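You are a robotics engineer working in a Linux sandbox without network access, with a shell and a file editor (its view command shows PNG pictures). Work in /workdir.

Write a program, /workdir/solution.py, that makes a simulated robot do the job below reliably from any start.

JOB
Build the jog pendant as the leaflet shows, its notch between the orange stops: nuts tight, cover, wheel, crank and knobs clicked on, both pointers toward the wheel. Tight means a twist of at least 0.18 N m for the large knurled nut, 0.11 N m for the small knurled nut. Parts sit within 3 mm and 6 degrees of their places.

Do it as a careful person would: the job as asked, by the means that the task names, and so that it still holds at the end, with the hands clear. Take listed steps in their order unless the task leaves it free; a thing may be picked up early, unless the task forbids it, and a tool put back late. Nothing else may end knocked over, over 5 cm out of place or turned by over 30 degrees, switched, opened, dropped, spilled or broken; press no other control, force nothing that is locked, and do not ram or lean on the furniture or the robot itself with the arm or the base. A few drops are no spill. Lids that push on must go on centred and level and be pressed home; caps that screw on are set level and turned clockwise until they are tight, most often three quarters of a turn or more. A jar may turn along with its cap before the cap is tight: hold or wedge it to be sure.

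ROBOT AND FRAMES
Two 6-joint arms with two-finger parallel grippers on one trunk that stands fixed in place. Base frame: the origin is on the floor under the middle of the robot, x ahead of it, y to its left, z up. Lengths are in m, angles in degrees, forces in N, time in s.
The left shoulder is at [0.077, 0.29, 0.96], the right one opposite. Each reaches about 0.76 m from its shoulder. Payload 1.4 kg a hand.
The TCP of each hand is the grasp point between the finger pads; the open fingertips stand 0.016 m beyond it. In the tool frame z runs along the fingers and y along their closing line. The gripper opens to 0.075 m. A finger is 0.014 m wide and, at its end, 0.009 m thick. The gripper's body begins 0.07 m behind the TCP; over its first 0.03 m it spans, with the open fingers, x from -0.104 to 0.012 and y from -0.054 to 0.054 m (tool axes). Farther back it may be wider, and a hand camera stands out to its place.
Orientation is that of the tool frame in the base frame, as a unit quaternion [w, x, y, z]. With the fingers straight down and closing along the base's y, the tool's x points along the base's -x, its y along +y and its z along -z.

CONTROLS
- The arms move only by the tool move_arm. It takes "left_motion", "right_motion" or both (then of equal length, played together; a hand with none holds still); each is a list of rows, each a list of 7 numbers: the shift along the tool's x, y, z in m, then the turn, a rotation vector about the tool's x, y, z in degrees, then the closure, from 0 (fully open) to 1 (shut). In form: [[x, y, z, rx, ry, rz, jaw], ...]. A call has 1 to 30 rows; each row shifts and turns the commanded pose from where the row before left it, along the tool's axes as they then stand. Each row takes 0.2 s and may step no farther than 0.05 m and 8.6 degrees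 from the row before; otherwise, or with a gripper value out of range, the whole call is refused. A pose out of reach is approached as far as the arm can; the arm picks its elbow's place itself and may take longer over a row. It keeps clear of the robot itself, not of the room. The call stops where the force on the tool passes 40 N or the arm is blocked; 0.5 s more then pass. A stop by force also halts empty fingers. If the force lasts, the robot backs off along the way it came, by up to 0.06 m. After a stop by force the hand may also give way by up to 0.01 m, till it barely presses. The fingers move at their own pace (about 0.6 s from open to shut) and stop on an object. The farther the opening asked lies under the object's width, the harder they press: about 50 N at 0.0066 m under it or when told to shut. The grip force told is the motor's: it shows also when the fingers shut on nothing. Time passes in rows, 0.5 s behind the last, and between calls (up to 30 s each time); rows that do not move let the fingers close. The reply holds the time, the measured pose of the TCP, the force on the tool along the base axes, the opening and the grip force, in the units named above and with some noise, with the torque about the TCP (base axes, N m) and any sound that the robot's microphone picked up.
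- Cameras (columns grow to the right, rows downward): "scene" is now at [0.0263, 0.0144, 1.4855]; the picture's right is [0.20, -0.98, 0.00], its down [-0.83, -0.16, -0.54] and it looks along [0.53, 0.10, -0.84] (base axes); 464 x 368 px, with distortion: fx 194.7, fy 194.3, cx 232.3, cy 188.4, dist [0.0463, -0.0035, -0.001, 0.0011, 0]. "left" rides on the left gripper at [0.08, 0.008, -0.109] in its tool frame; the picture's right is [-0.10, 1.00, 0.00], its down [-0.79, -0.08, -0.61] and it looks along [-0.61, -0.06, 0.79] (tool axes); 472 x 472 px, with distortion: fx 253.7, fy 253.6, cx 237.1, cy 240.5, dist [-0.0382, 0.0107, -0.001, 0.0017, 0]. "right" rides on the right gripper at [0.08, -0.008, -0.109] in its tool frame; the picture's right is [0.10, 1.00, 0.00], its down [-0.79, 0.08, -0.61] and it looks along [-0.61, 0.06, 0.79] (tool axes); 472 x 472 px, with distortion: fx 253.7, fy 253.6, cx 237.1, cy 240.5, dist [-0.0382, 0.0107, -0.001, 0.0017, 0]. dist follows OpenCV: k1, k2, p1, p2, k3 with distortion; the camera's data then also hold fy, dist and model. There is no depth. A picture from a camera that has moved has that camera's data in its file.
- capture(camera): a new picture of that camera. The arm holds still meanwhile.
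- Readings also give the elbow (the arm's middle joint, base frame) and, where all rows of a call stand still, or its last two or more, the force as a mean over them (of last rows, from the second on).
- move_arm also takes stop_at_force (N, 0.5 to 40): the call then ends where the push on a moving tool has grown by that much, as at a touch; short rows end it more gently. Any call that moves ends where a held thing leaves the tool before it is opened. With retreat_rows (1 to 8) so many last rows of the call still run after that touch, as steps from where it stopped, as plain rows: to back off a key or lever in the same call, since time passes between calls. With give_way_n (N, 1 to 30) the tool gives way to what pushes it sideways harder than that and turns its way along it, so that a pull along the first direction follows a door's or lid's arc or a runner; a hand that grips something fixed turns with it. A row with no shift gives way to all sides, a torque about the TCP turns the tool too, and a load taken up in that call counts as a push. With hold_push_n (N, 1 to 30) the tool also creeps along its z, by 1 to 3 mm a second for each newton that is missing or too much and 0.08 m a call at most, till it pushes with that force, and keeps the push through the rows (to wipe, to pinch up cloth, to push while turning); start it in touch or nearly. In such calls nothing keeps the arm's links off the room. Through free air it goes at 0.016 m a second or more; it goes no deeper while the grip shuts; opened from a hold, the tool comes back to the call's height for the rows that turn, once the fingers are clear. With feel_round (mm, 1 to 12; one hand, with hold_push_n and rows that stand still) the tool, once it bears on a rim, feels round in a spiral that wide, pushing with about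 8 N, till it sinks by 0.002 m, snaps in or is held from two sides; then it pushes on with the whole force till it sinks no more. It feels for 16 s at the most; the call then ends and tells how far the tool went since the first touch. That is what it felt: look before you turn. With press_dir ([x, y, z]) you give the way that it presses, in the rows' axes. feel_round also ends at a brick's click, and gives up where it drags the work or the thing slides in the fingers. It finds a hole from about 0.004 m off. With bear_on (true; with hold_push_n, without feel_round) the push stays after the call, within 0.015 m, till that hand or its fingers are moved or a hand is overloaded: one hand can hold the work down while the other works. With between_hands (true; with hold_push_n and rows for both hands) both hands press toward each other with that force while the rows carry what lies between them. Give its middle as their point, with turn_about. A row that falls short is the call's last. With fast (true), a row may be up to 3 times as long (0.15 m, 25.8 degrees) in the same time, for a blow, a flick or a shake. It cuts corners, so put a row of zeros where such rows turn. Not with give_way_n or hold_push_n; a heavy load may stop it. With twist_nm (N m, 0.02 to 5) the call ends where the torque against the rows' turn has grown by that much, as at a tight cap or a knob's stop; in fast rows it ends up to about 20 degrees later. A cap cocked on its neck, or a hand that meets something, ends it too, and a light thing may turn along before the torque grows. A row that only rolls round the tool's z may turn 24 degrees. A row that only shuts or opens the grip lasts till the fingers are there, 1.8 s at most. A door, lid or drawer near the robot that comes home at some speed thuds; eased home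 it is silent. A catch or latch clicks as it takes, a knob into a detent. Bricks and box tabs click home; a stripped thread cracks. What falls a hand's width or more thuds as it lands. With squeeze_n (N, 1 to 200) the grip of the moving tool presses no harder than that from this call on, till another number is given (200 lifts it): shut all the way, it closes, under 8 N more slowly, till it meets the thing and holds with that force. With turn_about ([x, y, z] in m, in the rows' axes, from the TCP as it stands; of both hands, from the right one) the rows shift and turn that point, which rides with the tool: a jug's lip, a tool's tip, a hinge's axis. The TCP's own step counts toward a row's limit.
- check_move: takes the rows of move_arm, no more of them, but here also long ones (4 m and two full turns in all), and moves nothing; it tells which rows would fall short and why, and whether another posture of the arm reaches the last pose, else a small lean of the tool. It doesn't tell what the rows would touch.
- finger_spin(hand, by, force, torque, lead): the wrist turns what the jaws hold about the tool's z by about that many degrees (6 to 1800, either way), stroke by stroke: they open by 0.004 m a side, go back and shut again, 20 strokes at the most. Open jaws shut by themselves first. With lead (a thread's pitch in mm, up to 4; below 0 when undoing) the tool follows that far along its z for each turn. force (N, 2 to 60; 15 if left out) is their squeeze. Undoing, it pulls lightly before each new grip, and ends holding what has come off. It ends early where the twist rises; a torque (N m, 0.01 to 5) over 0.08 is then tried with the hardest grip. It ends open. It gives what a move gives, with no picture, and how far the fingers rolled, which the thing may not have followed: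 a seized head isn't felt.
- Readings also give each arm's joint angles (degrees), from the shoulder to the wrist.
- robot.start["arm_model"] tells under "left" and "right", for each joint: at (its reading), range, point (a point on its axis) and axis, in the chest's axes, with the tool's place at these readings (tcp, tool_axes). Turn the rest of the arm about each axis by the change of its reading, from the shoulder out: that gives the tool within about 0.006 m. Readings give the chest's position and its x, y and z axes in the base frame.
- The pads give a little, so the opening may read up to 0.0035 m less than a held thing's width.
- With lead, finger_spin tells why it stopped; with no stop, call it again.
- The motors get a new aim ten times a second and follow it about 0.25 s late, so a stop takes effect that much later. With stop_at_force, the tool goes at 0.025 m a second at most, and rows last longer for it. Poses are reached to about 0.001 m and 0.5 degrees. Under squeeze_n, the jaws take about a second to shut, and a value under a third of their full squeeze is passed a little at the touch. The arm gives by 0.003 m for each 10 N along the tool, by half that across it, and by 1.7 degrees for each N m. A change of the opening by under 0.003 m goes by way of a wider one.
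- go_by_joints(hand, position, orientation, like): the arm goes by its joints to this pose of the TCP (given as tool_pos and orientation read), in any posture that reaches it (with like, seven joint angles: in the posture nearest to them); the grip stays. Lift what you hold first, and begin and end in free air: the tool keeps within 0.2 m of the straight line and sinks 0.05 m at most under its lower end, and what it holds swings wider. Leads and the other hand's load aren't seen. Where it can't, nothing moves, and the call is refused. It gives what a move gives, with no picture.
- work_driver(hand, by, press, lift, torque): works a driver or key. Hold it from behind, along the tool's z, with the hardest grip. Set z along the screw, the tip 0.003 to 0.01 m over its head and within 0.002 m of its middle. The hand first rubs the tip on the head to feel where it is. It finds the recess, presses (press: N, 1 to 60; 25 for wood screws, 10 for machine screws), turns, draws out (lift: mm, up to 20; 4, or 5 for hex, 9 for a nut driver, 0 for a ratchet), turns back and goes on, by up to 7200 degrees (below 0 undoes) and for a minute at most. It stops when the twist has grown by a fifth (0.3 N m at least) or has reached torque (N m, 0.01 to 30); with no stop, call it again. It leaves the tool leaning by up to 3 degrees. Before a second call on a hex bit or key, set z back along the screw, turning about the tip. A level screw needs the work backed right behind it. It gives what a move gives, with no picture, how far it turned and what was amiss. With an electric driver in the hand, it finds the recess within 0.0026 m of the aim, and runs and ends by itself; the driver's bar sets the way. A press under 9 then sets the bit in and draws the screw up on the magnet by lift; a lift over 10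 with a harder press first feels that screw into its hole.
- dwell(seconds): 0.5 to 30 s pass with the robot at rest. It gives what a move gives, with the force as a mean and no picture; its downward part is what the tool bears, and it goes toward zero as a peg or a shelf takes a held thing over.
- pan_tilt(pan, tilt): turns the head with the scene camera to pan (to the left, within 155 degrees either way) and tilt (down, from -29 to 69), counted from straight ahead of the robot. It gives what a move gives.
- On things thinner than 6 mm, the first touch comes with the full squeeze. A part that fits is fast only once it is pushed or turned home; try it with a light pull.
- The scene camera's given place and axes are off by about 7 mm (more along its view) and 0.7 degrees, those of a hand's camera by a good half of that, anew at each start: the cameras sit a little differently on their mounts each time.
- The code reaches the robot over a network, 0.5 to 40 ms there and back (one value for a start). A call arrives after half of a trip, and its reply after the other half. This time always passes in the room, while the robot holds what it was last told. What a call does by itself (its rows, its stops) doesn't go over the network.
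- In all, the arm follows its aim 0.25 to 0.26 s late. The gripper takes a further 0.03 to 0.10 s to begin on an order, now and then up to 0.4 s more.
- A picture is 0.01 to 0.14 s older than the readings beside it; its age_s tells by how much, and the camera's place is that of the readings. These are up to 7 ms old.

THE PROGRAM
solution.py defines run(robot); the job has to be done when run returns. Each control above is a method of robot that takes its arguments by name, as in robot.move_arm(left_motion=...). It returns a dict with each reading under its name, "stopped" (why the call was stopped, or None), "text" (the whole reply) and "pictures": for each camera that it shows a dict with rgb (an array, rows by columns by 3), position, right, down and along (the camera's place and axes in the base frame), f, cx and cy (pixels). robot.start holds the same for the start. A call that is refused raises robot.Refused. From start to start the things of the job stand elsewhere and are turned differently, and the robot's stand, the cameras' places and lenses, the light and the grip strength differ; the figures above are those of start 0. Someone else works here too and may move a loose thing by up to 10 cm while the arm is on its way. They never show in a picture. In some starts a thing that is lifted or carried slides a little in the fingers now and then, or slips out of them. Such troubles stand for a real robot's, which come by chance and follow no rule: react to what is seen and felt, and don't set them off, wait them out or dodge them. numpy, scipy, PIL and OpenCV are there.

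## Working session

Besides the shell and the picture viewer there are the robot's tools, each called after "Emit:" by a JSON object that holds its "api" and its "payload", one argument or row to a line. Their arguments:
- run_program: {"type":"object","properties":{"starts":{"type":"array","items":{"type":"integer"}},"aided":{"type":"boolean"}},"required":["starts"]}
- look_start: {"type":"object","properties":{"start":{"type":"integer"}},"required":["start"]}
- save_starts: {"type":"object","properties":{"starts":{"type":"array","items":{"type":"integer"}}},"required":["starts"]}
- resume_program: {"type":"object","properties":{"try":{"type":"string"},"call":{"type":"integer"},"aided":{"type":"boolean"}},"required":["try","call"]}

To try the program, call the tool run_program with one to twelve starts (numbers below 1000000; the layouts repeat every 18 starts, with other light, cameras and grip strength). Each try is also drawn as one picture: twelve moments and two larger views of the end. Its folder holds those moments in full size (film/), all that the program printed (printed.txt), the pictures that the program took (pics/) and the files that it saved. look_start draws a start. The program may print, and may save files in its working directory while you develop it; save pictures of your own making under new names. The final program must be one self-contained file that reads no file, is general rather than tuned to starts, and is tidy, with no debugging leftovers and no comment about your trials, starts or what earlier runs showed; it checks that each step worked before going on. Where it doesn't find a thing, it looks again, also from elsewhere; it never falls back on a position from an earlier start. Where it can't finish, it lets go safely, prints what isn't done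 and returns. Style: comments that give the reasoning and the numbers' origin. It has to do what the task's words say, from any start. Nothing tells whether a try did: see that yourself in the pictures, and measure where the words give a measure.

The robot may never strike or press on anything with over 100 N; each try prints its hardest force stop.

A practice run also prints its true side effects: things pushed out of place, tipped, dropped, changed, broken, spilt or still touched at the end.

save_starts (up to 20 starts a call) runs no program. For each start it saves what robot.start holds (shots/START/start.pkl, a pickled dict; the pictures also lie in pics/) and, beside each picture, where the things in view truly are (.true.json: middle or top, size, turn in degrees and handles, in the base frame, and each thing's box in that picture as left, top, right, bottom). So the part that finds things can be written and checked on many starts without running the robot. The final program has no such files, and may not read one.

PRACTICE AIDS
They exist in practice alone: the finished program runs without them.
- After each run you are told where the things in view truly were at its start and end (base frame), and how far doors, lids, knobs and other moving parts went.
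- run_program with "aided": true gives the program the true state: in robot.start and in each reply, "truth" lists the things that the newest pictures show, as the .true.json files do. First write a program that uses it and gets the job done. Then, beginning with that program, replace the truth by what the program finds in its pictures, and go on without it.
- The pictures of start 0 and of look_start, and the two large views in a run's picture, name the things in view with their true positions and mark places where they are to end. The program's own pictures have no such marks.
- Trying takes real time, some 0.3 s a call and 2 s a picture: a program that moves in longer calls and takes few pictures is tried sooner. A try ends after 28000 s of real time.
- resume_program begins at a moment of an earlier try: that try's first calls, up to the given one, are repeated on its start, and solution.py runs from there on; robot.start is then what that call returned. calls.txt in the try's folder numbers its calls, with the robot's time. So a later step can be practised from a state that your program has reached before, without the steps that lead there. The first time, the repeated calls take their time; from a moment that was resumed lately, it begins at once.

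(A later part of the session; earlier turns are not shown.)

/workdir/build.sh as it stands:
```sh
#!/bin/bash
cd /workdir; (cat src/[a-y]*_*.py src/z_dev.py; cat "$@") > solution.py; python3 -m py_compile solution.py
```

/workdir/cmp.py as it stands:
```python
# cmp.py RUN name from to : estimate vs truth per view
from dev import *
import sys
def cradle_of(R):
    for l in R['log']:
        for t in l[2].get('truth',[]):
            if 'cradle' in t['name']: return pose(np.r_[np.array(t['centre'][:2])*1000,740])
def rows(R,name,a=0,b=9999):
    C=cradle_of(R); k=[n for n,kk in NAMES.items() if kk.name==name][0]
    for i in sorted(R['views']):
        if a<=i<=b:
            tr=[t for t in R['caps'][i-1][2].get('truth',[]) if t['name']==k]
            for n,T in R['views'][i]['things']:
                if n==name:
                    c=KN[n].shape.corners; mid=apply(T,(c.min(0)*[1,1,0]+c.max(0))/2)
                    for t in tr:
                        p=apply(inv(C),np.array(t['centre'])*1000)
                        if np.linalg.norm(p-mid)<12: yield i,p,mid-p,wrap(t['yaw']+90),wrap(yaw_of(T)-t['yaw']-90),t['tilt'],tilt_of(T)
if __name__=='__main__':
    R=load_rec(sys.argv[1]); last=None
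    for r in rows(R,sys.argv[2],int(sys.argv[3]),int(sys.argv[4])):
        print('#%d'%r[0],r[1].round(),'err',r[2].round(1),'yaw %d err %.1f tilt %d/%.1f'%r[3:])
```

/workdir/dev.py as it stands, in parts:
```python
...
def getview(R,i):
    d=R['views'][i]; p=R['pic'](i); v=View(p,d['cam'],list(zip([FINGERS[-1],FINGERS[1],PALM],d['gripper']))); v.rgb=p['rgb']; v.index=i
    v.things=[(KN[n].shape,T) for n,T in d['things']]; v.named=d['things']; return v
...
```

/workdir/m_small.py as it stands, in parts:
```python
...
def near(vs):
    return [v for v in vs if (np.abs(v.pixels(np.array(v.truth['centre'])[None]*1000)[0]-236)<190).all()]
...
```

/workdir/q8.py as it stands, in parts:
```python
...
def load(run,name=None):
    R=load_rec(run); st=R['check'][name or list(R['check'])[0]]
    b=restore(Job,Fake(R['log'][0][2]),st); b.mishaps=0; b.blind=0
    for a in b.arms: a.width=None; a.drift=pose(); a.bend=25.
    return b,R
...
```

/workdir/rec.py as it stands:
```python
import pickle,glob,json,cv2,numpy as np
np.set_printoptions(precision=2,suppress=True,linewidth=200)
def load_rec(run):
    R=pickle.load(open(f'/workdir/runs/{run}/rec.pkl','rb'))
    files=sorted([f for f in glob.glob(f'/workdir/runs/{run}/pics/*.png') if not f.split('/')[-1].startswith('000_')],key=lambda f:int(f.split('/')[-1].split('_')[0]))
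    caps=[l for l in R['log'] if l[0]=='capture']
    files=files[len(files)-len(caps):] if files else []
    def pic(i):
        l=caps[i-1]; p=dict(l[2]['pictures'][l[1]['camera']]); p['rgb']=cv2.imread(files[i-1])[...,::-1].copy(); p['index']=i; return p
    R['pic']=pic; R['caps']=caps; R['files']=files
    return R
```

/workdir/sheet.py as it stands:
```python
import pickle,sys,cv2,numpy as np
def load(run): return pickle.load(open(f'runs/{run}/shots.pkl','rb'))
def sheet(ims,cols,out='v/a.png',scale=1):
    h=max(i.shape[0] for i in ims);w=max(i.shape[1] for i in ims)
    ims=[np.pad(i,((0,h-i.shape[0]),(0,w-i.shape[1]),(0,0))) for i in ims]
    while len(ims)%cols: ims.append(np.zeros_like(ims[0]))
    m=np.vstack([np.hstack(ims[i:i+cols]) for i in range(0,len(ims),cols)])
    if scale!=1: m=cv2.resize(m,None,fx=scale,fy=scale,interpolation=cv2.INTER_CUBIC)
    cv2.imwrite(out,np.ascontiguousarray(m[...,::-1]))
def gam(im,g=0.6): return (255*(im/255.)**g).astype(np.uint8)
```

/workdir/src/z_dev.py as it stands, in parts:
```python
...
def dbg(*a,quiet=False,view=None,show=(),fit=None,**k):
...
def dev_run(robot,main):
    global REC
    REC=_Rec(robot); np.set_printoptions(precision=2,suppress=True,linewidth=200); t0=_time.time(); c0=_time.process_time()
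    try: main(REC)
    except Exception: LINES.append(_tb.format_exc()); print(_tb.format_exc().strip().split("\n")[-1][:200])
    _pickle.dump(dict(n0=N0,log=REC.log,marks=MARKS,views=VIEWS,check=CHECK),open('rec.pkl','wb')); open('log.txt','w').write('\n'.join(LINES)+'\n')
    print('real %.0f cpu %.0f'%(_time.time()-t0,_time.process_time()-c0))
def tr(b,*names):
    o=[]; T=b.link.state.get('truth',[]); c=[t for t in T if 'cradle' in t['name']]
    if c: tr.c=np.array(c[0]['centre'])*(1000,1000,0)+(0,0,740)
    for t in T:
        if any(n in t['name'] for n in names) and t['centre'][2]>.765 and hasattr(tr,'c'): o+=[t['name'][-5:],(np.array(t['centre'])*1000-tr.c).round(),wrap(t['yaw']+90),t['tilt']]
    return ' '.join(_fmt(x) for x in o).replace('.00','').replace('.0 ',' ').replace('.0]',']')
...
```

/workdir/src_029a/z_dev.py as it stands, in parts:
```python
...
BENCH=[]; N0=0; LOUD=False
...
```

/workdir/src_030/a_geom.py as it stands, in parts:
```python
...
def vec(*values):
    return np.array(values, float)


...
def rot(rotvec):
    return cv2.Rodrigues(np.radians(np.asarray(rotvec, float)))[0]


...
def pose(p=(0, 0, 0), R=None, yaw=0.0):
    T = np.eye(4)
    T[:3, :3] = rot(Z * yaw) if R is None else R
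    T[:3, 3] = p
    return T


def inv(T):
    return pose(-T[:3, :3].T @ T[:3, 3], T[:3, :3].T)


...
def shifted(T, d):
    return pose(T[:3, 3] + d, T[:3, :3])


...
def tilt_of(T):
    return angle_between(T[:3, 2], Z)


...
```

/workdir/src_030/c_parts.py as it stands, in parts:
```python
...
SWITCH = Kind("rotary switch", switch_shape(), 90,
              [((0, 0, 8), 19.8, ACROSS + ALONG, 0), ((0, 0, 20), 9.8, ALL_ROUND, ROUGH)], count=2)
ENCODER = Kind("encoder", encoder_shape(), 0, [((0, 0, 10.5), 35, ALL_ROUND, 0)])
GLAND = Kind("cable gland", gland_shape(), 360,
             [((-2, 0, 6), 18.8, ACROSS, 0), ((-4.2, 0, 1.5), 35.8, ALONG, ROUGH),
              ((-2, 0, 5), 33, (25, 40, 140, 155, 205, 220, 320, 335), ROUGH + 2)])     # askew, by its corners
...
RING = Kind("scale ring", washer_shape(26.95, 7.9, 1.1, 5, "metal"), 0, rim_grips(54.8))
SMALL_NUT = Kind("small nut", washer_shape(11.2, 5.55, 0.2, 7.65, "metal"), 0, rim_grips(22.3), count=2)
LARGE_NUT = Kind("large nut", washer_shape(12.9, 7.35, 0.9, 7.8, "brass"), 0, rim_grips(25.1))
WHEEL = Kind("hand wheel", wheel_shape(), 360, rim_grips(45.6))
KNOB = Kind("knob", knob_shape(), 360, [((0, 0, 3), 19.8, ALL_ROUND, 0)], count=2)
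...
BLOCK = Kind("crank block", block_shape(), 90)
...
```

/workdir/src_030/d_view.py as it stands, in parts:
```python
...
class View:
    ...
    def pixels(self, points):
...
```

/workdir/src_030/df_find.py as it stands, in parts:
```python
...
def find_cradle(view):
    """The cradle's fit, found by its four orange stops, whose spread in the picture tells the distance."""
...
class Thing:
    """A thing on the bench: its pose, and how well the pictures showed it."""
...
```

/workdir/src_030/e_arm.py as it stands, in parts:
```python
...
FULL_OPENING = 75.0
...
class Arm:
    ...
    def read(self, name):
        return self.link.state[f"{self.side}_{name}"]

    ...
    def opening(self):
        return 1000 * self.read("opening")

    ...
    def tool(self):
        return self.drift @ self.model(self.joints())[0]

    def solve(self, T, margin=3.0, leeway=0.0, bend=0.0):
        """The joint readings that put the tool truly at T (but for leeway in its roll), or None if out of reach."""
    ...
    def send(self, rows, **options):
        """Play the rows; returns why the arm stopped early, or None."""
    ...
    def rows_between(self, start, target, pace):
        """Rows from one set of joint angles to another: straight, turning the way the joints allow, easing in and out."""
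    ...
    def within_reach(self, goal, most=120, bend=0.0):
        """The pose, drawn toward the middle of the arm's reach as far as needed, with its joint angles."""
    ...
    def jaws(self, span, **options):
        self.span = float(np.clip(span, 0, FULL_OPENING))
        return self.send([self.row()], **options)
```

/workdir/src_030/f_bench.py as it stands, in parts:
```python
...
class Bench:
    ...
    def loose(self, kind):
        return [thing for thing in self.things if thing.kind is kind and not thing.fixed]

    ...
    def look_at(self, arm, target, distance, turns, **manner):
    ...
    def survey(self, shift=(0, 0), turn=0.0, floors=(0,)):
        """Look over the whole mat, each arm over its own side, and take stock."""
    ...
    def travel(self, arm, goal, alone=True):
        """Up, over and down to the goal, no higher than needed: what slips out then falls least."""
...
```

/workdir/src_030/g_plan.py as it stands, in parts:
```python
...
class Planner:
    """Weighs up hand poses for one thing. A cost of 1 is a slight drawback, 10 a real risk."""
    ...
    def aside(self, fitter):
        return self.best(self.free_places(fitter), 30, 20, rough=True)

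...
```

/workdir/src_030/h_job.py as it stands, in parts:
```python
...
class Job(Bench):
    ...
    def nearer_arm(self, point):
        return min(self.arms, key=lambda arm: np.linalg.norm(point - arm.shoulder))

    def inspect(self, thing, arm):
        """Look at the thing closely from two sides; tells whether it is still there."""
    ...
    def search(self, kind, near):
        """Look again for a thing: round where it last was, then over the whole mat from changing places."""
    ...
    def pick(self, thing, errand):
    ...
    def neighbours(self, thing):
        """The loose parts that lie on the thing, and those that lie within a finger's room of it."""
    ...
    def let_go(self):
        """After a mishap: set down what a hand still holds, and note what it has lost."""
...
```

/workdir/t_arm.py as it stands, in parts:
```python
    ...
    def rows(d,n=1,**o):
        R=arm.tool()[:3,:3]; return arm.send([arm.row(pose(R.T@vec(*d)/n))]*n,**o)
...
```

```bash
cd /workdir && cat > q31.py <<'EOF'
import re,sys,numpy as np
for s in sys.argv[1:]:
    print('==',s); row=None
    for l in open(f'runs/{s}/log.txt'):
        m=re.search(r'EXP (\S+) start.*?cover \[.*?\] (\S+) \S+ .*nut \[.*?\] (\S+)',l)
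        if m: print('\n ',m[1],'nut0',m[3],end=' | ')
        m=re.search(r'EXP (none|down|\+y|-y) (\d+) tw (\S+) \S+ \[(.*?)\].*j6 (\S+) (\S+) (POP)?.*?cover \[.*?\] (\S+) \S+ .*nut \[.*?\] (\S+)',l)
        if m: print('%s:%.2f/%.1f%s'%(int(m[9])-int(m[8]),float(m[3]),float(m[5])-float(m[6]),m[7] or ''),end=' ')
        m=re.search(r'EXP back (\d+) tw (\S+)',l)
        if m: print('b%.2f'%float(m[2]),end=' ')
    print()
EOF
python3 q31.py 030_start{23,24,31,32,35,22}; python3 q23.py 030_start{23,24,31,32,35,22} | cut -c1-200
```

```text
== 030_start23

  none nut0 -172 | -173:0.26/1.4 -176:0.21/1.3 -179:0.35/1.6 178:0.39/1.6 176:0.15/0.8POP b-0.09 b-0.09 b-0.09 b-0.18 
  down nut0 178 | 177:0.05/0.2 177:0.09/-0.5 177:0.16/0.1 177:0.19/1.0 176:0.32/1.5 174:0.50/2.2 b0.19 b-0.15 b-0.18 b-0.26 
  +y nut0 177 | 176:0.16/0.6 176:0.10/0.5 176:0.04/0.2 176:0.15/1.0 175:0.32/1.5 175:0.17/1.0POP b0.01 b0.01 b-0.04 b-0.21 
  -y nut0 176 | 175:0.20/0.6 175:0.09/0.6 175:0.01/-0.3 175:0.04/0.4 175:0.20/1.6 175:0.14/1.3POP b0.01 b-0.05 b-0.08 b-0.17 
== 030_start24

  none nut0 -73 | -72:0.06/0.7 -72:0.14/0.7 -73:0.15/1.2 -75:0.19/1.5 -78:0.28/1.3 -80:0.30/2.0 -83:0.32/1.9 -83:0.21/1.4POP b0.07 b-0.02 b-0.11 b-0.11 
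  down nut0 -82 | -84:0.30/1.6 -84:0.37/1.5 -84:0.28/1.5 -84:0.25/1.3 -84:0.21/0.6 -84:0.24/1.1 -84:0.35/2.1 -84:0.54/3.2 b0.23 b-0.09 b-0.17 b-0.39 
  +y nut0 -83 | -84:0.26/1.6 -84:0.24/1.6 -84:0.21/1.2 -84:0.19/0.6 -84:0.07/0.3 -84:0.19/0.7 -84:0.21/1.4 -84:0.18/1.2POP b0.00 b-0.01 b0.04 b-0.13 
  -y nut0 -83 | -84:0.26/1.3 -84:0.16/0.5POP b0.05 b-0.08 b-0.16 b-0.20 
== 030_start31

  +y nut0 -4 | -3:0.10/0.5 -3:0.05/0.0 -3:0.11/0.9 -3:0.20/1.1 -5:0.34/1.5 -7:0.35/1.9 -8:0.30/1.4POP b0.08 b-0.02 b0.01 b-0.07 
  -y nut0 -6 | -7:0.15/1.1 -7:0.10/0.7 -7:0.03/0.4 -7:0.10/0.7 -7:0.02/0.1POP b-0.09 b-0.14 b-0.20 b-0.25 
  down nut0 -5 | -5:0.10/0.5 -5:0.07/0.1 -5:0.05/-0.1 -5:0.17/0.8 -6:0.32/1.0 -8:0.27/1.5 -11:0.33/1.3 -14:0.32/1.5 -16:0.39/2.0 -18:0.40/2.0 -21:0.36/2.2 -21:0.51/2.4 b0.15 b-0.04 b-0.09 b-0.19 
  none nut0 -21 | -21:0.37/1.6 -22:0.16/0.5POP b-0.01 b-0.06 b-0.14 b-0.06 
== 030_start32

  +y nut0 46 | 44:0.24/2.0 42:0.40/2.3 41:0.18/1.1POP b-0.02 b0.12 b-0.02 b-0.14 
  -y nut0 41 | 41:0.18/1.1 40:0.06/0.6POP b-0.13 b-0.08 b-0.06 b-0.27 
  down nut0 42 | 41:0.22/1.2 39:0.23/2.0 38:0.39/2.7 38:0.62/3.7 b0.26 b-0.02 b-0.18 b-0.20 
  none nut0 40 | 39:0.09/1.0 39:0.24/2.3 38:0.05/0.7POP b-0.01 b-0.04 b-0.15 b-0.22 
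== 030_start35

== 030_start22

  down nut0 -5 | -6:0.24/0.8 -6:0.11/0.7 -6:0.07/-0.2 -6:0.06/-0.2 -6:0.11/0.7 -6:0.15/1.2 -6:0.26/1.5 -6:0.29/1.1POP b-0.04 b-0.09 b-0.16 b-0.27 
  +y nut0 -6 | -6:0.23/1.5 -6:0.18/1.4 -6:0.14/1.2 -7:0.09/0.6 -7:0.10/0.7 -7:0.27/1.4 -8:0.29/1.8 -10:0.27/2.0 -13:0.26/1.9 -15:0.32/2.3 -18:0.14/1.3POP b0.01 b-0.09 b-0.02 b-0.11 
  none nut0 -16 | -18:0.15/0.9POP b-0.03 b-0.10 b-0.11 b-0.07 
  -y nut0 -16 | -18:0.29/2.1 -18:0.12/1.0POP b-0.13 b-0.04 b-0.09 b-0.10 
== 030_start23
0 ask 0.17 939:0.09 999:0.10 1058:0.11 1080:S0.02 1084:S0.07POP
1 ask 0.17 953:0.07 1026:0.08 1086:0.07 1147:0.06 1206:0.05 1266:0.04 1330:0.03 1390:0.01 1447:0.07 1519:0.05 1595:0.06 1662:0.09 1717:0.04 1763:0.06 1820:0.08 1808:S0.30
2 ask 0.23 948:0.07 1009:0.10 1069:0.08 1094:S-0.02 1098:S0.03
== 030_start24
0 ask 0.17 976:0.08 1037:0.03 1073:0.22 1074:S-0.01 1075:S0.01 1078:S0.00
1 ask 0.17 971:0.08 1030:0.11 1073:S-0.05 1079:S-0.09
2 ask 0.23 969:0.09 1028:0.07 1087:0.14 1090:S-0.08 1091:S0.04
== 030_start31
0 ask 0.17 944:0.09 1003:0.07 1063:0.17 1073:S-0.11 1074:S-0.01
1 ask 0.17 962:0.06 1022:0.05 1071:S-0.06 1073:S-0.02
2 ask 0.23 933:0.13 993:0.05 1054:0.07 1093:S-0.01 1094:S0.01
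== 030_start32
0 ask 0.17 1000:0.09 1060:0.12 1075:S0.00 1075:S0.00
1 ask 0.17 982:0.16 1042:0.09 1074:S-0.06 1080:S-0.10 1080:S-0.02
2 ask 0.23 981:0.11 1041:0.07 1091:S0.03 1092:S0.10
== 030_start35
0 ask 0.17 934:0.09 994:0.03 1053:0.14 1071:S0.00 1074:S0.00
1 ask 0.17 965:0.08 1025:0.02 1073:S0.01 1075:S-0.06
2 ask 0.23 950:0.08 1010:0.09 1069:0.11 1095:S-0.09 1096:S-0.03POP
== 030_start22
0 ask 0.17 932:0.06 991:0.03 1051:0.02 1074:S-0.02 1080:S0.04
1 ask 0.17 935:0.10 995:0.02 1055:0.08 1072:S-0.08 1081:S-0.02
2 ask 0.23 967:0.10 1027:0.06 1085:0.15 1090:S-0.01 1098:S-0.01
```

```bash
cd /workdir && for s in 22 24 31 32; do grep -h "EXP down" runs/030_start$s/log.txt | cut -c15-150; done; grep -h "EXP -y" runs/030_start{24,31,32}/log.txt | cut -c15-150; grep -il crack runs/030*/log.txt
```

```text
 down start [-0.3 -0.7 1.0] 0.04 [1.2 -1.4 6.5] 25.00 cover [0 0 39] 0 0 d nut [46 0 55] -5 0
 down 3 tw 0.240 0.240 [0.2 0.3 5.7] [0.2 0.5 2.4] j6 22.3 21.5  cover [0 0 39] 0 0 d nut [46 0 55] -6 0
 down 6 tw 0.110 0.110 [5.5 -3.9 5.8] [0.7 1.5 1.1] j6 19.2 18.5  cover [0 0 39] 0 0 d nut [46 0 55] -6 0
 down 9 tw 0.070 0.070 [6.1 -4.2 5.0] [0.8 1.1 0.7] j6 15.4 15.6  cover [0 0 39] 0 0 d nut [46 0 55] -6 0
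 down 12 tw 0.060 0.060 [-0.5 0.4 6.0] [0.6 0.4 0.6] j6 12.5 12.7  cover [0 0 39] 0 0 d nut [46 0 55] -6 0
 down 15 tw 0.110 0.110 [0.6 -1.0 6.4] [-0.2 0.1 1.1] j6 10.4 9.7  cover [0 0 39] 0 0 d nut [46 0 55] -6 0
 down 18 tw 0.150 0.150 [-7.2 4.5 4.1] [-0.5 -0.5 1.5] j6 8.0 6.8  cover [0 0 39] 0 0 d nut [46 0 55] -6 0
 down 21 tw 0.260 0.260 [-2.0 0.8 4.0] [0.2 0.5 2.6] j6 5.4 3.9  cover [0 0 39] 0 0 d nut [46 0 55] -6 0
 down 24 tw 0.290 0.290 [-8.3 5.3 4.6] [-0.1 -0.7 2.9] j6 2.1 1.0 POP cover [1 1 39] -2 0 d nut [47 -1 55] -8 0
 down start [-0.6 0.9 0.6] 0.05 [-0.4 -1.2 7.9] 25.30 cover [0 0 39] 1 0 d nut [46 1 55] -82 0
 down 3 tw 0.300 0.300 [0.2 -1.8 7.9] [2.2 1.7 3.0] j6 43.1 41.5  cover [0 0 39] 1 0 d nut [46 1 55] -83 0
 down 6 tw 0.370 0.370 [-0.2 -1.1 8.6] [2.3 1.9 3.7] j6 40.0 38.5  cover [0 0 39] 1 0 d nut [46 1 55] -83 0
 down 9 tw 0.280 0.280 [-1.9 -0.6 8.1] [2.4 2.1 2.8] j6 37.0 35.5  cover [0 0 39] 1 0 d nut [46 1 55] -83 0
 down 12 tw 0.250 0.250 [-0.4 -1.5 8.3] [2.0 2.3 2.5] j6 33.8 32.5  cover [0 0 39] 1 0 d nut [46 1 55] -83 0
 down 15 tw 0.210 0.210 [3.4 -3.4 7.4] [3.7 2.9 2.1] j6 30.1 29.5  cover [0 0 39] 1 0 d nut [46 1 55] -83 0
 down 18 tw 0.240 0.240 [-2.2 -0.2 7.9] [1.8 1.2 2.4] j6 27.7 26.6  cover [0 0 39] 1 0 d nut [46 1 55] -83 0
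 down 21 tw 0.350 0.350 [-2.5 -0.9 7.5] [2.3 1.3 3.5] j6 25.7 23.6  cover [0 0 39] 1 0 d nut [46 1 55] -83 0
 down 24 tw 0.540 0.540 [-2.1 -1.5 8.6] [3.0 1.1 5.4] j6 23.8 20.6  cover [0 0 39] 1 0 d nut [46 1 55] -83 0
 down start [-0.3 -0.5 1.0] -0.01 [1.5 -1.0 6.4] 25.30 cover [0 0 39] 0 0 d nut [46 0 55] -5 0
 down 3 tw 0.100 0.100 [1.0 0.2 6.4] [0.7 1.3 1.0] j6 59.3 58.8  cover [0 0 39] 0 0 d nut [46 0 55] -5 0
 down 6 tw 0.070 0.070 [0.1 -0.4 5.2] [1.3 1.0 0.7] j6 55.8 55.7  cover [0 0 39] 0 0 d nut [46 0 55] -5 0
 down 9 tw 0.050 0.050 [-2.8 2.6 5.0] [0.8 0.3 0.5] j6 52.6 52.7  cover [0 0 39] 0 0 d nut [46 0 55] -5 0
 down 12 tw 0.170 0.170 [-1.9 0.6 4.7] [1.4 0.8 1.7] j6 50.4 49.6  cover [0 0 39] 0 0 d nut [46 0 55] -5 0
 down 15 tw 0.320 0.320 [-0.7 -1.0 7.0] [1.6 0.8 3.2] j6 47.6 46.6  cover [0 0 39] 0 0 d nut [46 0 55] -6 0
 down 18 tw 0.270 0.270 [-2.8 1.5 5.5] [0.6 0.1 2.7] j6 45.1 43.6  cover [0 0 39] 0 0 d nut [46 0 55] -8 0
 down 21 tw 0.330 0.330 [-0.1 -1.9 4.1] [1.2 0.5 3.3] j6 41.9 40.6  cover [0 0 39] 0 0 d nut [46 0 55] -11 0
 down 24 tw 0.320 0.320 [-0.9 -0.4 5.4] [2.3 1.6 3.2] j6 39.1 37.6  cover [0 0 39] 0 0 d nut [46 0 55] -14 0
 down 27 tw 0.390 0.390 [-4.5 2.4 7.0] [1.3 1.0 3.9] j6 36.6 34.6  cover [0 0 39] 0 0 d nut [46 0 55] -16 0
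 down 30 tw 0.400 0.400 [-0.8 -0.7 2.7] [2.2 1.0 4.0] j6 33.6 31.6  cover [0 0 39] 0 0 d nut [46 0 55] -18 0
 down 33 tw 0.360 0.360 [-6.7 4.7 5.7] [1.3 -1.0 3.6] j6 30.8 28.6  cover [0 0 39] 0 0 d nut [46 0 55] -21 0
 down 36 tw 0.510 0.510 [-3.7 2.0 7.3] [1.3 0.7 5.1] j6 28.1 25.7  cover [0 0 39] 0 0 d nut [46 0 55] -21 0
 down start [-1.2 2.5 0.8] 0.07 [2.6 -2.9 5.8] 24.50 cover [0 0 39] 1 0 d nut [46 1 55] 42 0
 down 3 tw 0.220 0.220 [2.8 -2.7 5.7] [1.6 1.4 2.2] j6 49.4 48.2  cover [0 0 39] 1 0 d nut [46 1 55] 42 0
 down 6 tw 0.230 0.230 [-2.1 -1.1 5.3] [1.1 0.7 2.3] j6 47.2 45.2  cover [0 0 39] 1 0 d nut [46 1 55] 40 0
 down 9 tw 0.390 0.390 [-0.4 0.0 6.5] [1.8 1.9 3.9] j6 44.8 42.1  cover [0 0 39] 1 0 d nut [46 1 55] 39 0
 down 12 tw 0.620 0.620 [2.5 -1.8 6.2] [2.1 1.2 6.2] j6 42.8 39.1  cover [0 0 39] 1 0 d nut [46 1 55] 39 0
 -y start [1.0 -0.1 -0.0] -0.10 [-1.4 2.3 1.2] 25.20 cover [0 0 39] 2 0 d nut [46 1 55] -83 0
 -y 3 tw 0.260 0.260 [-5.3 3.3 1.0] [-0.6 -0.6 2.6] j6 44.4 43.1  cover [0 0 39] 1 1 d nut [46 0 55] -83 1
 -y 6 tw 0.160 0.160 [2.6 -1.1 1.7] [0.3 0.6 1.6] j6 40.6 40.1 POP cover [1 0 38] -3 0 d nut [47 -2 55] -87 0
 -y start [0.1 0.5 1.7] -0.09 [-0.4 1.3 0.8] 25.20 cover [0 -1 39] 1 1 d nut [46 0 55] -6 1
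 -y 3 tw 0.150 0.150 [-2.5 3.0 0.0] [-1.2 -0.5 1.5] j6 60.5 59.4  cover [0 -1 39] 1 2 d nut [46 -1 56] -6 2
 -y 6 tw 0.100 0.100 [-6.8 5.8 -0.6] [-0.4 -0.8 1.0] j6 57.0 56.3  cover [0 -1 39] 1 1 d nut [46 0 56] -6 1
 -y 9 tw 0.030 0.030 [-7.0 7.1 0.9] [-0.8 -0.5 0.3] j6 53.7 53.3  cover [0 -1 39] 1 1 d nut [46 0 56] -6 1
 -y 12 tw 0.100 0.100 [0.9 0.4 0.5] [0.2 0.1 1.0] j6 50.9 50.2  cover [0 -1 39] 1 1 d nut [46 0 56] -6 1
 -y 15 tw 0.020 0.020 [-1.6 2.5 1.0] [0.2 0.8 0.2] j6 47.3 47.2 POP cover [1 -1 40] -1 1 d nut [47 -2 56] -8 1
 -y start [0.3 -0.1 0.4] -0.13 [-2.9 3.1 0.4] 24.70 cover [0 0 39] 1 1 d nut [46 0 55] 41 1
 -y 3 tw 0.180 0.180 [-0.7 2.0 0.1] [-0.5 0.1 1.8] j6 49.8 48.7  cover [0 0 39] 0 0 d nut [46 0 55] 41 0
 -y 6 tw 0.060 0.060 [5.6 -3.0 1.7] [0.9 -0.3 0.6] j6 46.3 45.7 POP cover [0 1 39] -2 0 d nut [46 -1 55] 38 0
```

```bash
cd /workdir && P="landed|TROUBLE|DONE|stroke|seated|errand|wrench|>>" W=170 ./ev 030_start23 930 1260 | cut -c1-190
```

```text
949 heard: snap
982 stopped in row 20 (right hand): the held thing left the tool
982 TROUBLE the right arm was stopped: stopped in row 20 (right hand): the held thing left the tool
990 errand far nut left 0.45 yaw -45.04 lean 10 open 36.30
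1026 landed far nut 1 [-2.4 0.4 -5.1 0.1 0.7 -0.3] 8.70 aim [0 0] home 0 stand 5.07
1031 landed far nut 2 [0.6 -0.4 2.7 0.3 0.3 0] 4 aim [0.1 0] home 0.42 stand -2.20
1036 landed far nut 3 [-0.2 -0.3 2.6 0.1 0 0] 2.70 aim [0.2 -0.2] home 0.84 stand -1.29
1043 seated small nut 0.61 [0.5 -0.1 -2.9 0.2 -3.9 0] [-9.6 -0.2 45.6]  #356
1043 DONE far nut 2 1 cover [0 -1 39] -1 0 d nut [-44 0 49] 159 0 d nut [-10 -1 49] 31 180
1043 wrench 0 (array([-10.19, -0.1 , 45.53]), 0, 15)
1056 stroke 15 80 twist 0.03 [-3.1 1.9 0.8] 22.40 None d nut [-44 0 49] 159 0 d nut [-9 -1 49] -48 179
1063 stroke 15 80 twist 0.08 [-4.2 2.1 1.0] 22.40 None d nut [-44 0 49] 159 0 d nut [-9 0 50] -122 179
1068 stroke 15 80 twist 0.11 [-0.7 0.5 0.7] 21.90 None d nut [-44 0 49] 159 0 d nut [-10 -1 49] 158 179
1073 stroke 15 80 twist 0.07 [-2.4 0.6 -0.6] 22.70 None d nut [-44 0 49] 159 0 d nut [-10 -1 50] 77 180
1078 stroke 15 80 twist 0.03 [-1.5 0.7 -0.3] 22.80 None d nut [-44 0 49] 159 0 d nut [-10 0 49] -3 179
1083 stroke 15 80 twist 0.03 [1.3 -0.4 0.5] 22.80 None d nut [-44 0 49] 159 0 d nut [-9 -1 49] -83 180
1088 stroke 15 80 twist 0.11 [-4.3 2.1 1.2] 21.90 None d nut [-44 0 49] 159 0 d nut [-9 -1 49] -163 179
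1093 stroke 15 80 twist 0.03 [5.8 -1.7 -1.1] 21.90 None d nut [-44 0 49] 159 0 d nut [-10 -1 49] 121 180
1098 stroke 15 80 twist 0.01 [1.2 -0.3 0.5] 22.70 None d nut [-44 0 49] 159 0 d nut [-11 0 50] 41 180
1103 stroke 15 80 twist 0.08 [-2.5 1.8 1.1] 22.60 None d nut [-44 0 49] 159 0 d nut [-9 -1 49] -39 179
1108 stroke 15 80 twist 0.03 [0.9 -1.5 -0.5] 22.80 None d nut [-44 0 49] 159 0 d nut [-9 -1 51] -119 179
1113 stroke 15 80 twist 0.07 [-1.2 -1.5 1.7] 22 None d nut [-44 0 49] 159 0 d nut [-9 -1 49] 158 179
1118 stroke 15 80 twist 0.08 [0.2 -1.0 0.8] 21.70 None d nut [-44 0 49] 159 0 d nut [-9 -1 49] 85 180
1123 stroke 26.90 60 twist 0.07 [-2.2 -0.3 2.4] 21.50 None d nut [-44 0 49] 159 0 d nut [-9 -1 49] 25 179
1128 stroke 26.90 60 twist 0.06 [-4.2 2.1 0.2] 22.40 None d nut [-44 0 49] 159 0 d nut [-9 -1 49] -36 179
1137 stroke 26.90 60 twist 0.05 [-2.0 -0.3 0.8] 22.40 None d nut [-44 0 49] 159 0 d nut [-9 0 49] -95 180
1142 stroke 26.90 60 twist 0.04 [0.8 -1.3 2.4] 21.70 None d nut [-44 0 49] 159 0 d nut [-9 0 49] -155 179
1147 stroke 26.90 60 twist 0.03 [-3.6 1.7 3.5] 22 None d nut [-44 0 49] 159 0 d nut [-9 -1 49] 141 179
1152 stroke 26.90 60 twist 0.01 [-2.9 1.7 3.5] 22.60 None d nut [-43 0 49] 159 0 d nut [-8 -1 49] 81 179
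1157 stroke 26.90 60 twist 0.07 [-2.4 1.2 3.3] 21.80 None d nut [-43 0 49] 159 0 d nut [-8 -1 49] 24 178
1162 stroke 26.90 60 twist 0.05 [-3.0 1.4 2.9] 21.90 None d nut [-43 0 49] 159 0 d nut [-8 -1 49] -48 178
1172 stroke 26.90 60 twist 0.06 [-3.0 1.9 3.6] 21.70 None d nut [-43 0 49] 159 0 d nut [-8 -1 49] -124 178
1182 stroke 26.90 60 twist 0.09 [1.8 -3.8 4.4] 21.70 None d nut [-43 0 49] 159 0 d nut [-8 -1 49] 169 178
1192 stroke 26.90 60 twist 0.04 [-2.6 0 6.7] 22.50 None d nut [-43 1 49] 159 0 d nut [-8 0 49] 114 180
1202 stroke 26.90 60 twist 0.06 [-4.9 0.9 8.9] 21.80 None d nut [-43 1 49] 159 0 d nut [-8 0 49] 68 180
1212 stroke 26.90 60 twist 0.08 [-7.1 3.9 8.5] 20.40 None d nut [-43 1 49] 159 0 d nut [-8 -1 49] 11 180
1222 stopped in row 21 (left hand): the torque grew by the amount asked
1222 stroke 26.90 39.38 twist 0.30 [-0.2 -1.5 -0.4] 8.30 stopped in row 21 (left hand): the torque grew by the amount d nut [-44 1 49] 159 1 d nut [-9 -1 50] 23 180
1223 heard: pop
1223 TROUBLE a part has sprung off
1240 heard: snap
1248 errand large nut left 1.80 yaw -45.03 lean 20 open 39.10
```

```bash
cd /workdir && cat > q32.py <<'EOF'
# slip-outs: what, from where, how it ended
import pickle,glob,re,numpy as np,sys
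for d in sorted(glob.glob('runs/0[12-9]*_start*')):
    try: R=pickle.load(open(d+'/rec.pkl','rb'))
    except Exception: continue
    log=R['log']
    for i,(n,k,r) in enumerate(log):
        if r.get('stopped') and 'left the tool' in r['stopped']:
            side='left' if 'left_motion' in k else 'right'; p=np.array(r[side+'_tool_pos'])
            before=next((x[2]['truth'] for x in log[i::-1] if x[0]=='capture' and x[2].get('truth')),[])
            j0=next((j for j in range(i,0,-1) if log[j][0]=='capture'),0)
            p0=np.array(log[j0][2][side+'_tool_pos'])
            t=min(before,key=lambda t:np.linalg.norm(np.array(t['centre'])-p0),default=None)
            if t is None: print(d[5:],i,'no truth',p); continue
            after=[]
            for x in log[i:i+40]:
                if x[0]=='capture':
                    after=[u for u in x[2].get('truth',[]) if u['name']==t['name'] and np.linalg.norm(np.array(u['centre'][:2])-p[:2])<0.15]
                    if after: break
            print(d[5:],i,t['name'],'last seen z %.0f'%(t['centre'][2]*1000-740),'tool rose %.0f moved %.0f'%(1000*(p[2]-p0[2]),1000*np.linalg.norm(p[:2]-p0[:2])),r['stopped'][11:18],len(k[side+'_motion']),[(round(u['centre'][2]*1000-740),u.get('tilt'),round(1000*np.linalg.norm(np.array(u['centre'][:2])-p[:2]))) for u in after],[x[2].get('heard') for x in log[i:i+2]])
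EOF
python3 q32.py; P="errand|TROUBLE|DONE|found|inspect" W=170 ./ev 030_start23 270 600 | cut -c1-160
```

```text
284 DONE far switch 0 0 
288 inspect encoder 0.54 [1.0 0 -0.9 0 0.1 0] tilt 0.47 [125.8 356.4 23.2] #113
288 errand encoder left 4.30 yaw -90.15 lean 20 open 49
305 TROUBLE the left arm was stopped: stopped in row 7 (left hand): the held thing left the tool
309 found coder 0.56 | missing
313 inspect encoder 0.55 [-0.2 -0.3 -0.9 0.4 0.5 0] tilt 0.65 [118.3 350.5 23.9] #123
313 errand encoder left 4.87 yaw -75.14 lean 20 open 49
330 TROUBLE the left arm was stopped: stopped in row 11 (left hand): the held thing left the tool
334 found coder 0.64 | missing
338 inspect encoder 0.51 [0.5 2.5 0 0.4 -0.4 0] tilt 0.53 [80.4 211.1 20.4] #132
338 errand encoder left 0.08 yaw 15 lean 0 open 49
382 DONE encoder 0 0 
386 inspect cable gland 0.50 [0.5 0.1 -0.3 0.1 0 0.0] tilt 0.10 [151.5 222.4 6.5] #148
386 errand gland left 0.42 yaw -6.87 lean 10 open 32.80
550 TROUBLE the gland does not go into its place
568 inspect cable gland 0.59 [-0.7 0.4 0.5 0 0.2 0] tilt 0.17 [-55.2 84.2 6.9] #203
568 errand gland left 0.70 yaw -0.66 lean 0 open 32.80Traceback (most recent call last):
  File "/workdir/q32.py", line 12, in <module>
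    p0=np.array(log[j0][2][side+'_tool_pos'])
                ~~~~~~~~~~^^^^^^^^^^^^^^^^^^
KeyError: 'left_tool_pos'
```

```bash
cd /workdir && python3 - <<'EOF'
s=open('q32.py').read()
s=s.replace("p0=np.array(log[j0][2][side+'_tool_pos'])","p0=np.array(next(x[2][side+'_tool_pos'] for x in log[j0::-1] if side+'_tool_pos' in x[2]))")
open('q32.py','w').write(s)
EOF
python3 q32.py; ls runs | wc -l
```

```text
019_start5 94 back shell last seen z 13 tool rose 42 moved 3 row 6 ( 6 [] [None]
021_start13 200 small knurled nut last seen z 56 tool rose -2 moved 12 row 7 ( 10 [(56, 3, 23)] [None, None]
022_start5 339 no truth [0.4804 0.4687 0.8275]
023_start1 814 no truth [0.4026 0.0262 0.8045]
023_start3 1187 no truth [0.3965 0.1682 0.8034]
023_start3 1188 no truth [0.3926 0.1695 0.8077]
023_start5 663 no truth [0.3617 0.1303 0.805 ]
023_start5 767 no truth [0.3531 0.1415 0.8032]
026_start5 261 small knurled nut last seen z 49 tool rose 1 moved 18 row 10  10 [(49, 0, 21)] [None, None]
026_start5 267 small knurled nut last seen z 49 tool rose 0 moved 8 row 7 ( 10 [(49, 0, 19)] [None, None]
026_start5 571 large knurled nut last seen z 55 tool rose 5 moved 21 row 10  10 [(55, 0, 22)] [None, None]
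026_start5 577 large knurled nut last seen z 55 tool rose 5 moved 2 row 4 ( 10 [(55, 0, 3)] [None, None]
027_start6 136 back shell last seen z 11 tool rose 42 moved 7 row 6 ( 6 [(9, 0, 9)] [None, None]
028_start0 560 front cover last seen z 10 tool rose 85 moved 101 row 8 ( 8 [(22, 36, 59)] [None, None]
028_start10 407 round encoder last seen z 30 tool rose 39 moved 13 row 6 ( 6 [(23, 0, 11)] [None, None]
028_start9 1205 small knurled nut last seen z 57 tool rose -15 moved 86 row 6 ( 6 [(34, 20, 5)] [None, None]
030_start23 305 round encoder last seen z 24 tool rose 71 moved 3 row 7 ( 7 [(23, 0, 10)] [None, None]
030_start23 330 round encoder last seen z 25 tool rose 75 moved 187 row 11  18 [(23, 0, 55)] [None, None]
030_start23 982 small knurled nut last seen z 10 tool rose 35 moved 206 row 20  20 [(4, 180, 33)] [None, None]
79
```

```bash
cd /workdir && cat > q33.py <<'EOF'
import pickle,re,numpy as np,sys
for s in (22,23,24,31,32):
    R=pickle.load(open(f'runs/030_start{s}/rec.pkl','rb')); log=R['log']
    ns=[int(l.split()[0]) for l in open(f'runs/030_start{s}/log.txt') if 'EXP down' in l]
    out=[]
    for i in range(ns[0]-3,ns[-1]+1):
        r=log[i][2]
        if log[i][0]=='move_arm': out.append('%.1f/%.1f/%.2f'%(r['left_tool_pos'][2]*1000-790,r['left_opening']*1000,r['left_wrist_torque'][2]))
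    print(s,' '.join(out))
EOF
python3 q33.py; grep -n "inspect small\|found" runs/030_start23/log.txt | cut -c1-150 | tail -5
```

```text
22 23.3/39.7/-0.03 24.2/25.0/-0.05 21.9/25.0/0.04 21.9/24.9/0.24 23.3/25.3/0.11 23.5/24.7/0.07 22.1/24.5/0.06 22.2/24.3/0.11 22.1/24.2/0.15 23.0/24.3/0.26 22.5/24.3/0.29
23 18.7/40.4/0.03 17.9/25.0/0.05 17.8/25.0/0.09 17.7/25.0/0.05 18.2/24.7/0.09 17.7/24.6/0.16 17.5/24.5/0.19 17.5/24.5/0.32 17.5/24.5/0.50
24 19.6/40.5/0.03 20.3/25.3/-0.03 18.9/25.3/0.05 18.9/25.3/0.30 19.0/25.3/0.37 18.7/25.3/0.28 18.7/25.1/0.25 20.6/24.4/0.21 20.2/24.7/0.24 18.0/24.7/0.35 18.0/24.5/0.54
31 22.6/40.3/0.02 22.9/25.3/-0.04 20.9/25.3/-0.01 20.1/25.2/0.10 19.8/25.0/0.07 19.6/24.7/0.05 21.4/24.5/0.17 20.7/24.5/0.32 19.7/24.5/0.27 20.8/24.5/0.33 20.8/24.5/0.32 20.4/24.5/0.39 19.4/24.5/0.40 19.2/24.5/0.36 19.2/24.6/0.51
32 20.2/40.4/0.01 19.9/24.5/0.02 19.3/24.5/0.07 19.5/24.2/0.22 19.2/24.2/0.23 19.2/24.2/0.39 18.9/24.5/0.62
424: 334  499s found coder 0.64 | missing
1038: 780 1147s inspect small nut 0.66 [0.3 0.7 -1.8 0.2 -0.0 0.0] tilt 0.27 [4.7 -322.3 2.4] #274
1233: 955 1442s inspect small nut 0.58 [0.3 0.3 -1.3 0.1 0.1 0.0] tilt 0.08 [82.6 -346.4 3.4] #325
1266: 986 1494s found l nut 0.64 | missing
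1271: 990 1501s inspect small nut 0.66 [0.8 0.8 -1.0 0.2 -0.0 0.0] tilt 0.24 [-3.4 -189.2 2.4] #337
```

```bash
cd /workdir && cat z.py; cat > zz.py <<'EOF'
# zoomed raw crops: zz.py RUN kindname half ids...
from dev import *
import sys
R=load_rec(sys.argv[1]); half=int(sys.argv[3]); ims=[]
for i in map(int,sys.argv[4:]):
    v=getview(R,i); c=[T for n,T in v.named if n==sys.argv[2]]; T=min(c,key=lambda T:np.linalg.norm(v.pixels(T[:3,3][None])[0]-(236,200)))
    u=v.pixels(T[:3,3][None]+Z*4)[0].astype(int); im=gam(v.rgb,0.7)[max(0,u[1]-half):u[1]+half,max(0,u[0]-half):u[0]+half]
    ims.append(cv2.resize(im,(360,360),interpolation=cv2.INTER_CUBIC)[::-1,::-1])
while len(ims)%4: ims.append(ims[0]*0)
cv2.imwrite('v/a.png',np.vstack([np.hstack(ims[k:k+4]) for k in range(0,len(ims),4)])[...,::-1])
EOF
python3 zz.py 030_start23 "small nut" 28 324 325 326 327 336 337 338 339
```

```text
# z.py RUN name scale half ids : zoomed crops round the estimate of a kind (nearest to the picture centre), with and without edges
from dev import *
import sys
run,name,scale,half=sys.argv[1],sys.argv[2],float(sys.argv[3]),int(sys.argv[4]); R=load_rec(run); ims=[]
for edges in (0,1):
  for i in map(int,sys.argv[5:]):
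    v=getview(R,i); Ts=[T for n,T in v.named if n==name]; k=KN[name]
    T=min(Ts,key=lambda T:np.linalg.norm(v.pixels(apply(T,k.middle))-(237,215))); c=v.pixels(apply(T,k.middle)).round().astype(int)
    im=cv2.resize(gam(v.rgb,.7),None,fx=scale,fy=scale,interpolation=cv2.INTER_CUBIC)
    if edges:
        for u in v.edges([(k.shape,T)])[1]: cv2.circle(im,tuple(np.round(((u+.5)*scale-.5)*8).astype(int)),6,(255,0,255),-1,cv2.LINE_AA,3)
    p=int(300*scale); im=np.pad(im,((p,p),(p,p),(0,0))); s=int(half*scale); x,y=np.clip(c*scale+p,s,im.shape[0]-s).astype(int)
    im=np.ascontiguousarray(im[y-s:y+s,x-s:x+s][::-1,::-1]); cv2.putText(im,str(i),(4,16),0,.55,(255,255,0),2); ims.append(im)
sheet(ims,len(ims)//2)
```

View /workdir/v/a.png

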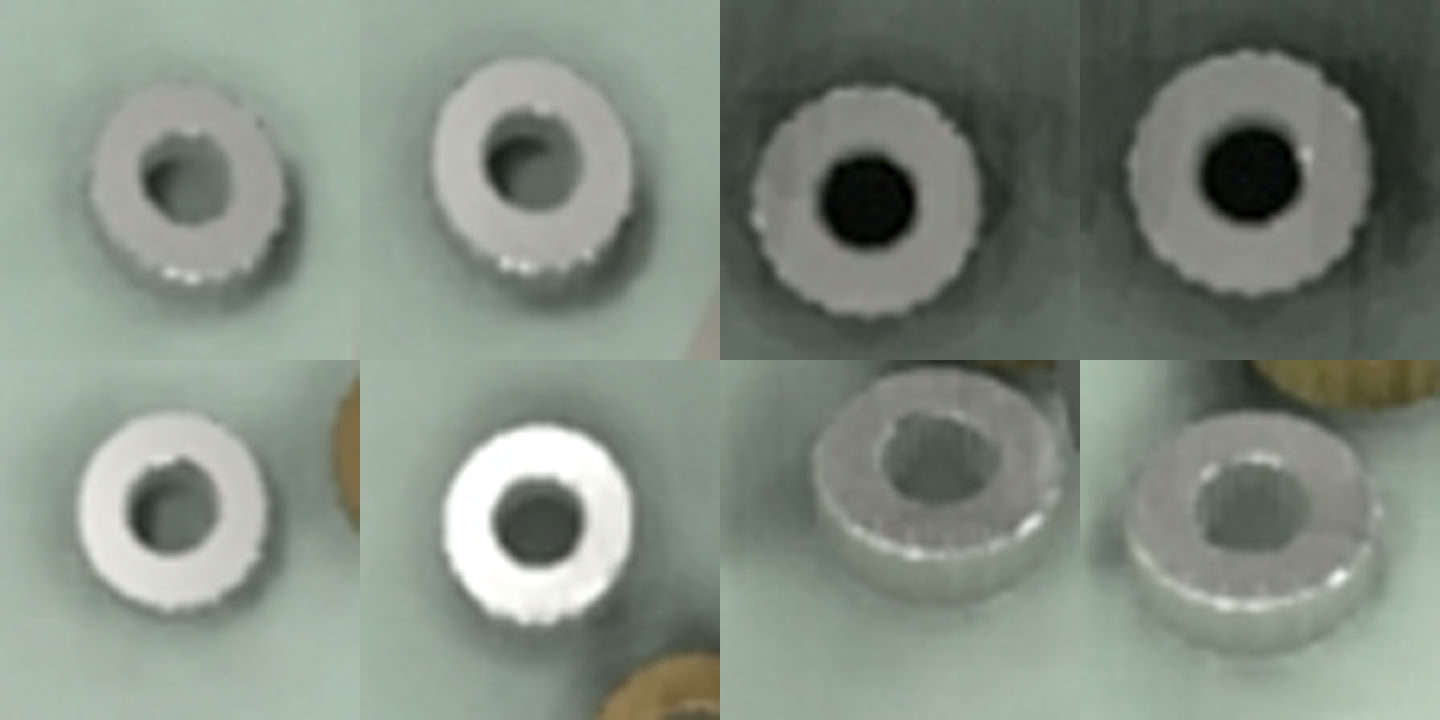

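```bash
cd /workdir
cat > t_drop.py <<'EOF'
def main(robot):
    job=Job(robot); BENCH[:]=[job]; job.find_cradle(); job.survey()
    rng=np.random.default_rng(int(abs(job.arms[0].errors[0])*1000))
    for kind in (KNOB,SWITCH,SMALL_NUT,GLAND,WHEEL,ENCODER,KNOB,SWITCH,LARGE_NUT,SMALL_NUT,RING):
        try:
            if not job.loose(kind): continue
            thing=job.loose(kind)[0]
            if not job.inspect(thing,job.nearer_arm(thing.middle)) or job.neighbours(thing)[0]: continue
            arm=job.nearer_arm(thing.middle); e=Planner(job,thing).aside(arm)
            if e is None: continue
            job.pick(thing,e); arm=e.arm
            mode=rng.choice(['move','tilt']); lean=rng.choice([-30,40,55]) if mode=='tilt' else 0
            up=rng.uniform(40,65); T=shifted(e.goal@e.grasp,Z*up); T=pose(T[:3,3],T[:3,:3]@rot(Y*lean)) if arm.solve(pose(T[:3,3],T[:3,:3]@rot(Y*lean))) is not None else T
            if mode=='move':
                job.travel(arm,shifted(T,vec(0,-60*np.sign(T[1,3]),0)))
                target=arm.within_reach(shifted(T,vec(0,40*np.sign(T[1,3]),0)))[1]; rows=arm.rows_between(arm.command,target,28.); arm.command=target
                arm.span=arm.opening()+12
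                for r in rows[2:]: r[6]=1-arm.span/FULL_OPENING
                arm.send(rows)
            else:
                job.travel(arm,T); arm.jaws(arm.opening()+12)
            tilt=tilt_of(arm.tool()@arm.hold); near=T[:3,3]*(1,1,0); arm.held=None; job.things.remove(thing); arm.jaws(50)
            ids=[]
            for dx,dy in ((0,0),(70,60),(70,-60)):
                ids+=[v.index for v in job.look_at(arm,near+(dx,dy,0),250,[dy/3])]
            names=[k for k,v in {'selector knob':KNOB,'rotary switch':SWITCH,'small knurled nut':SMALL_NUT,'large knurled nut':LARGE_NUT,'cable gland':GLAND,'hand wheel':WHEEL,'round encoder':ENCODER,'scale ring':RING}.items() if v is kind]
            ts=[(inv(arm.base@pose(arm.errors[6:]))[0,0],t) for t in job.link.state['truth'] if t['name']==names[0]]
            C=job.__dict__.setdefault('C0',None)
            ts=sorted([(np.linalg.norm((np.array(t['centre'])*1000-tr.c)[:2]-near[:2]),k,t) for k,(_,t) in enumerate(ts)])
            if ts:
                t=ts[0][2]; p=np.array(t['centre'])*1000-tr.c
                ids+=[v.index for v in job.look_at(arm,p,210,(-35,35))+job.look_at(arm,p,220,[0],slant=30)]
                job.things.append(Thing(BLOCK,pose(p*(1,1,0))))
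                print('DROP',kind.name,mode,'%.0f'%tilt,'h%.0f'%up,'-> tilt',t['tilt'],'z %.0f off %.0f'%(p[2],ts[0][0]))
                dbg('DROP',kind.name,mode,tilt,up,t['tilt'],p,t['yaw'],ids)
            else: print('DROP',kind.name,'lost')
        except Trouble as t:
            dbg('TROUBLE',t)
            with contextlib.suppress(Trouble): job.let_go()
_look=Bench.look
def _l(s,arm):
    v=_look(s,arm); tr(s); return v
Bench.look=_l
def run(robot): dev_run(robot,main)
EOF
./build.sh t_drop.py
```

```text
(no output)
```

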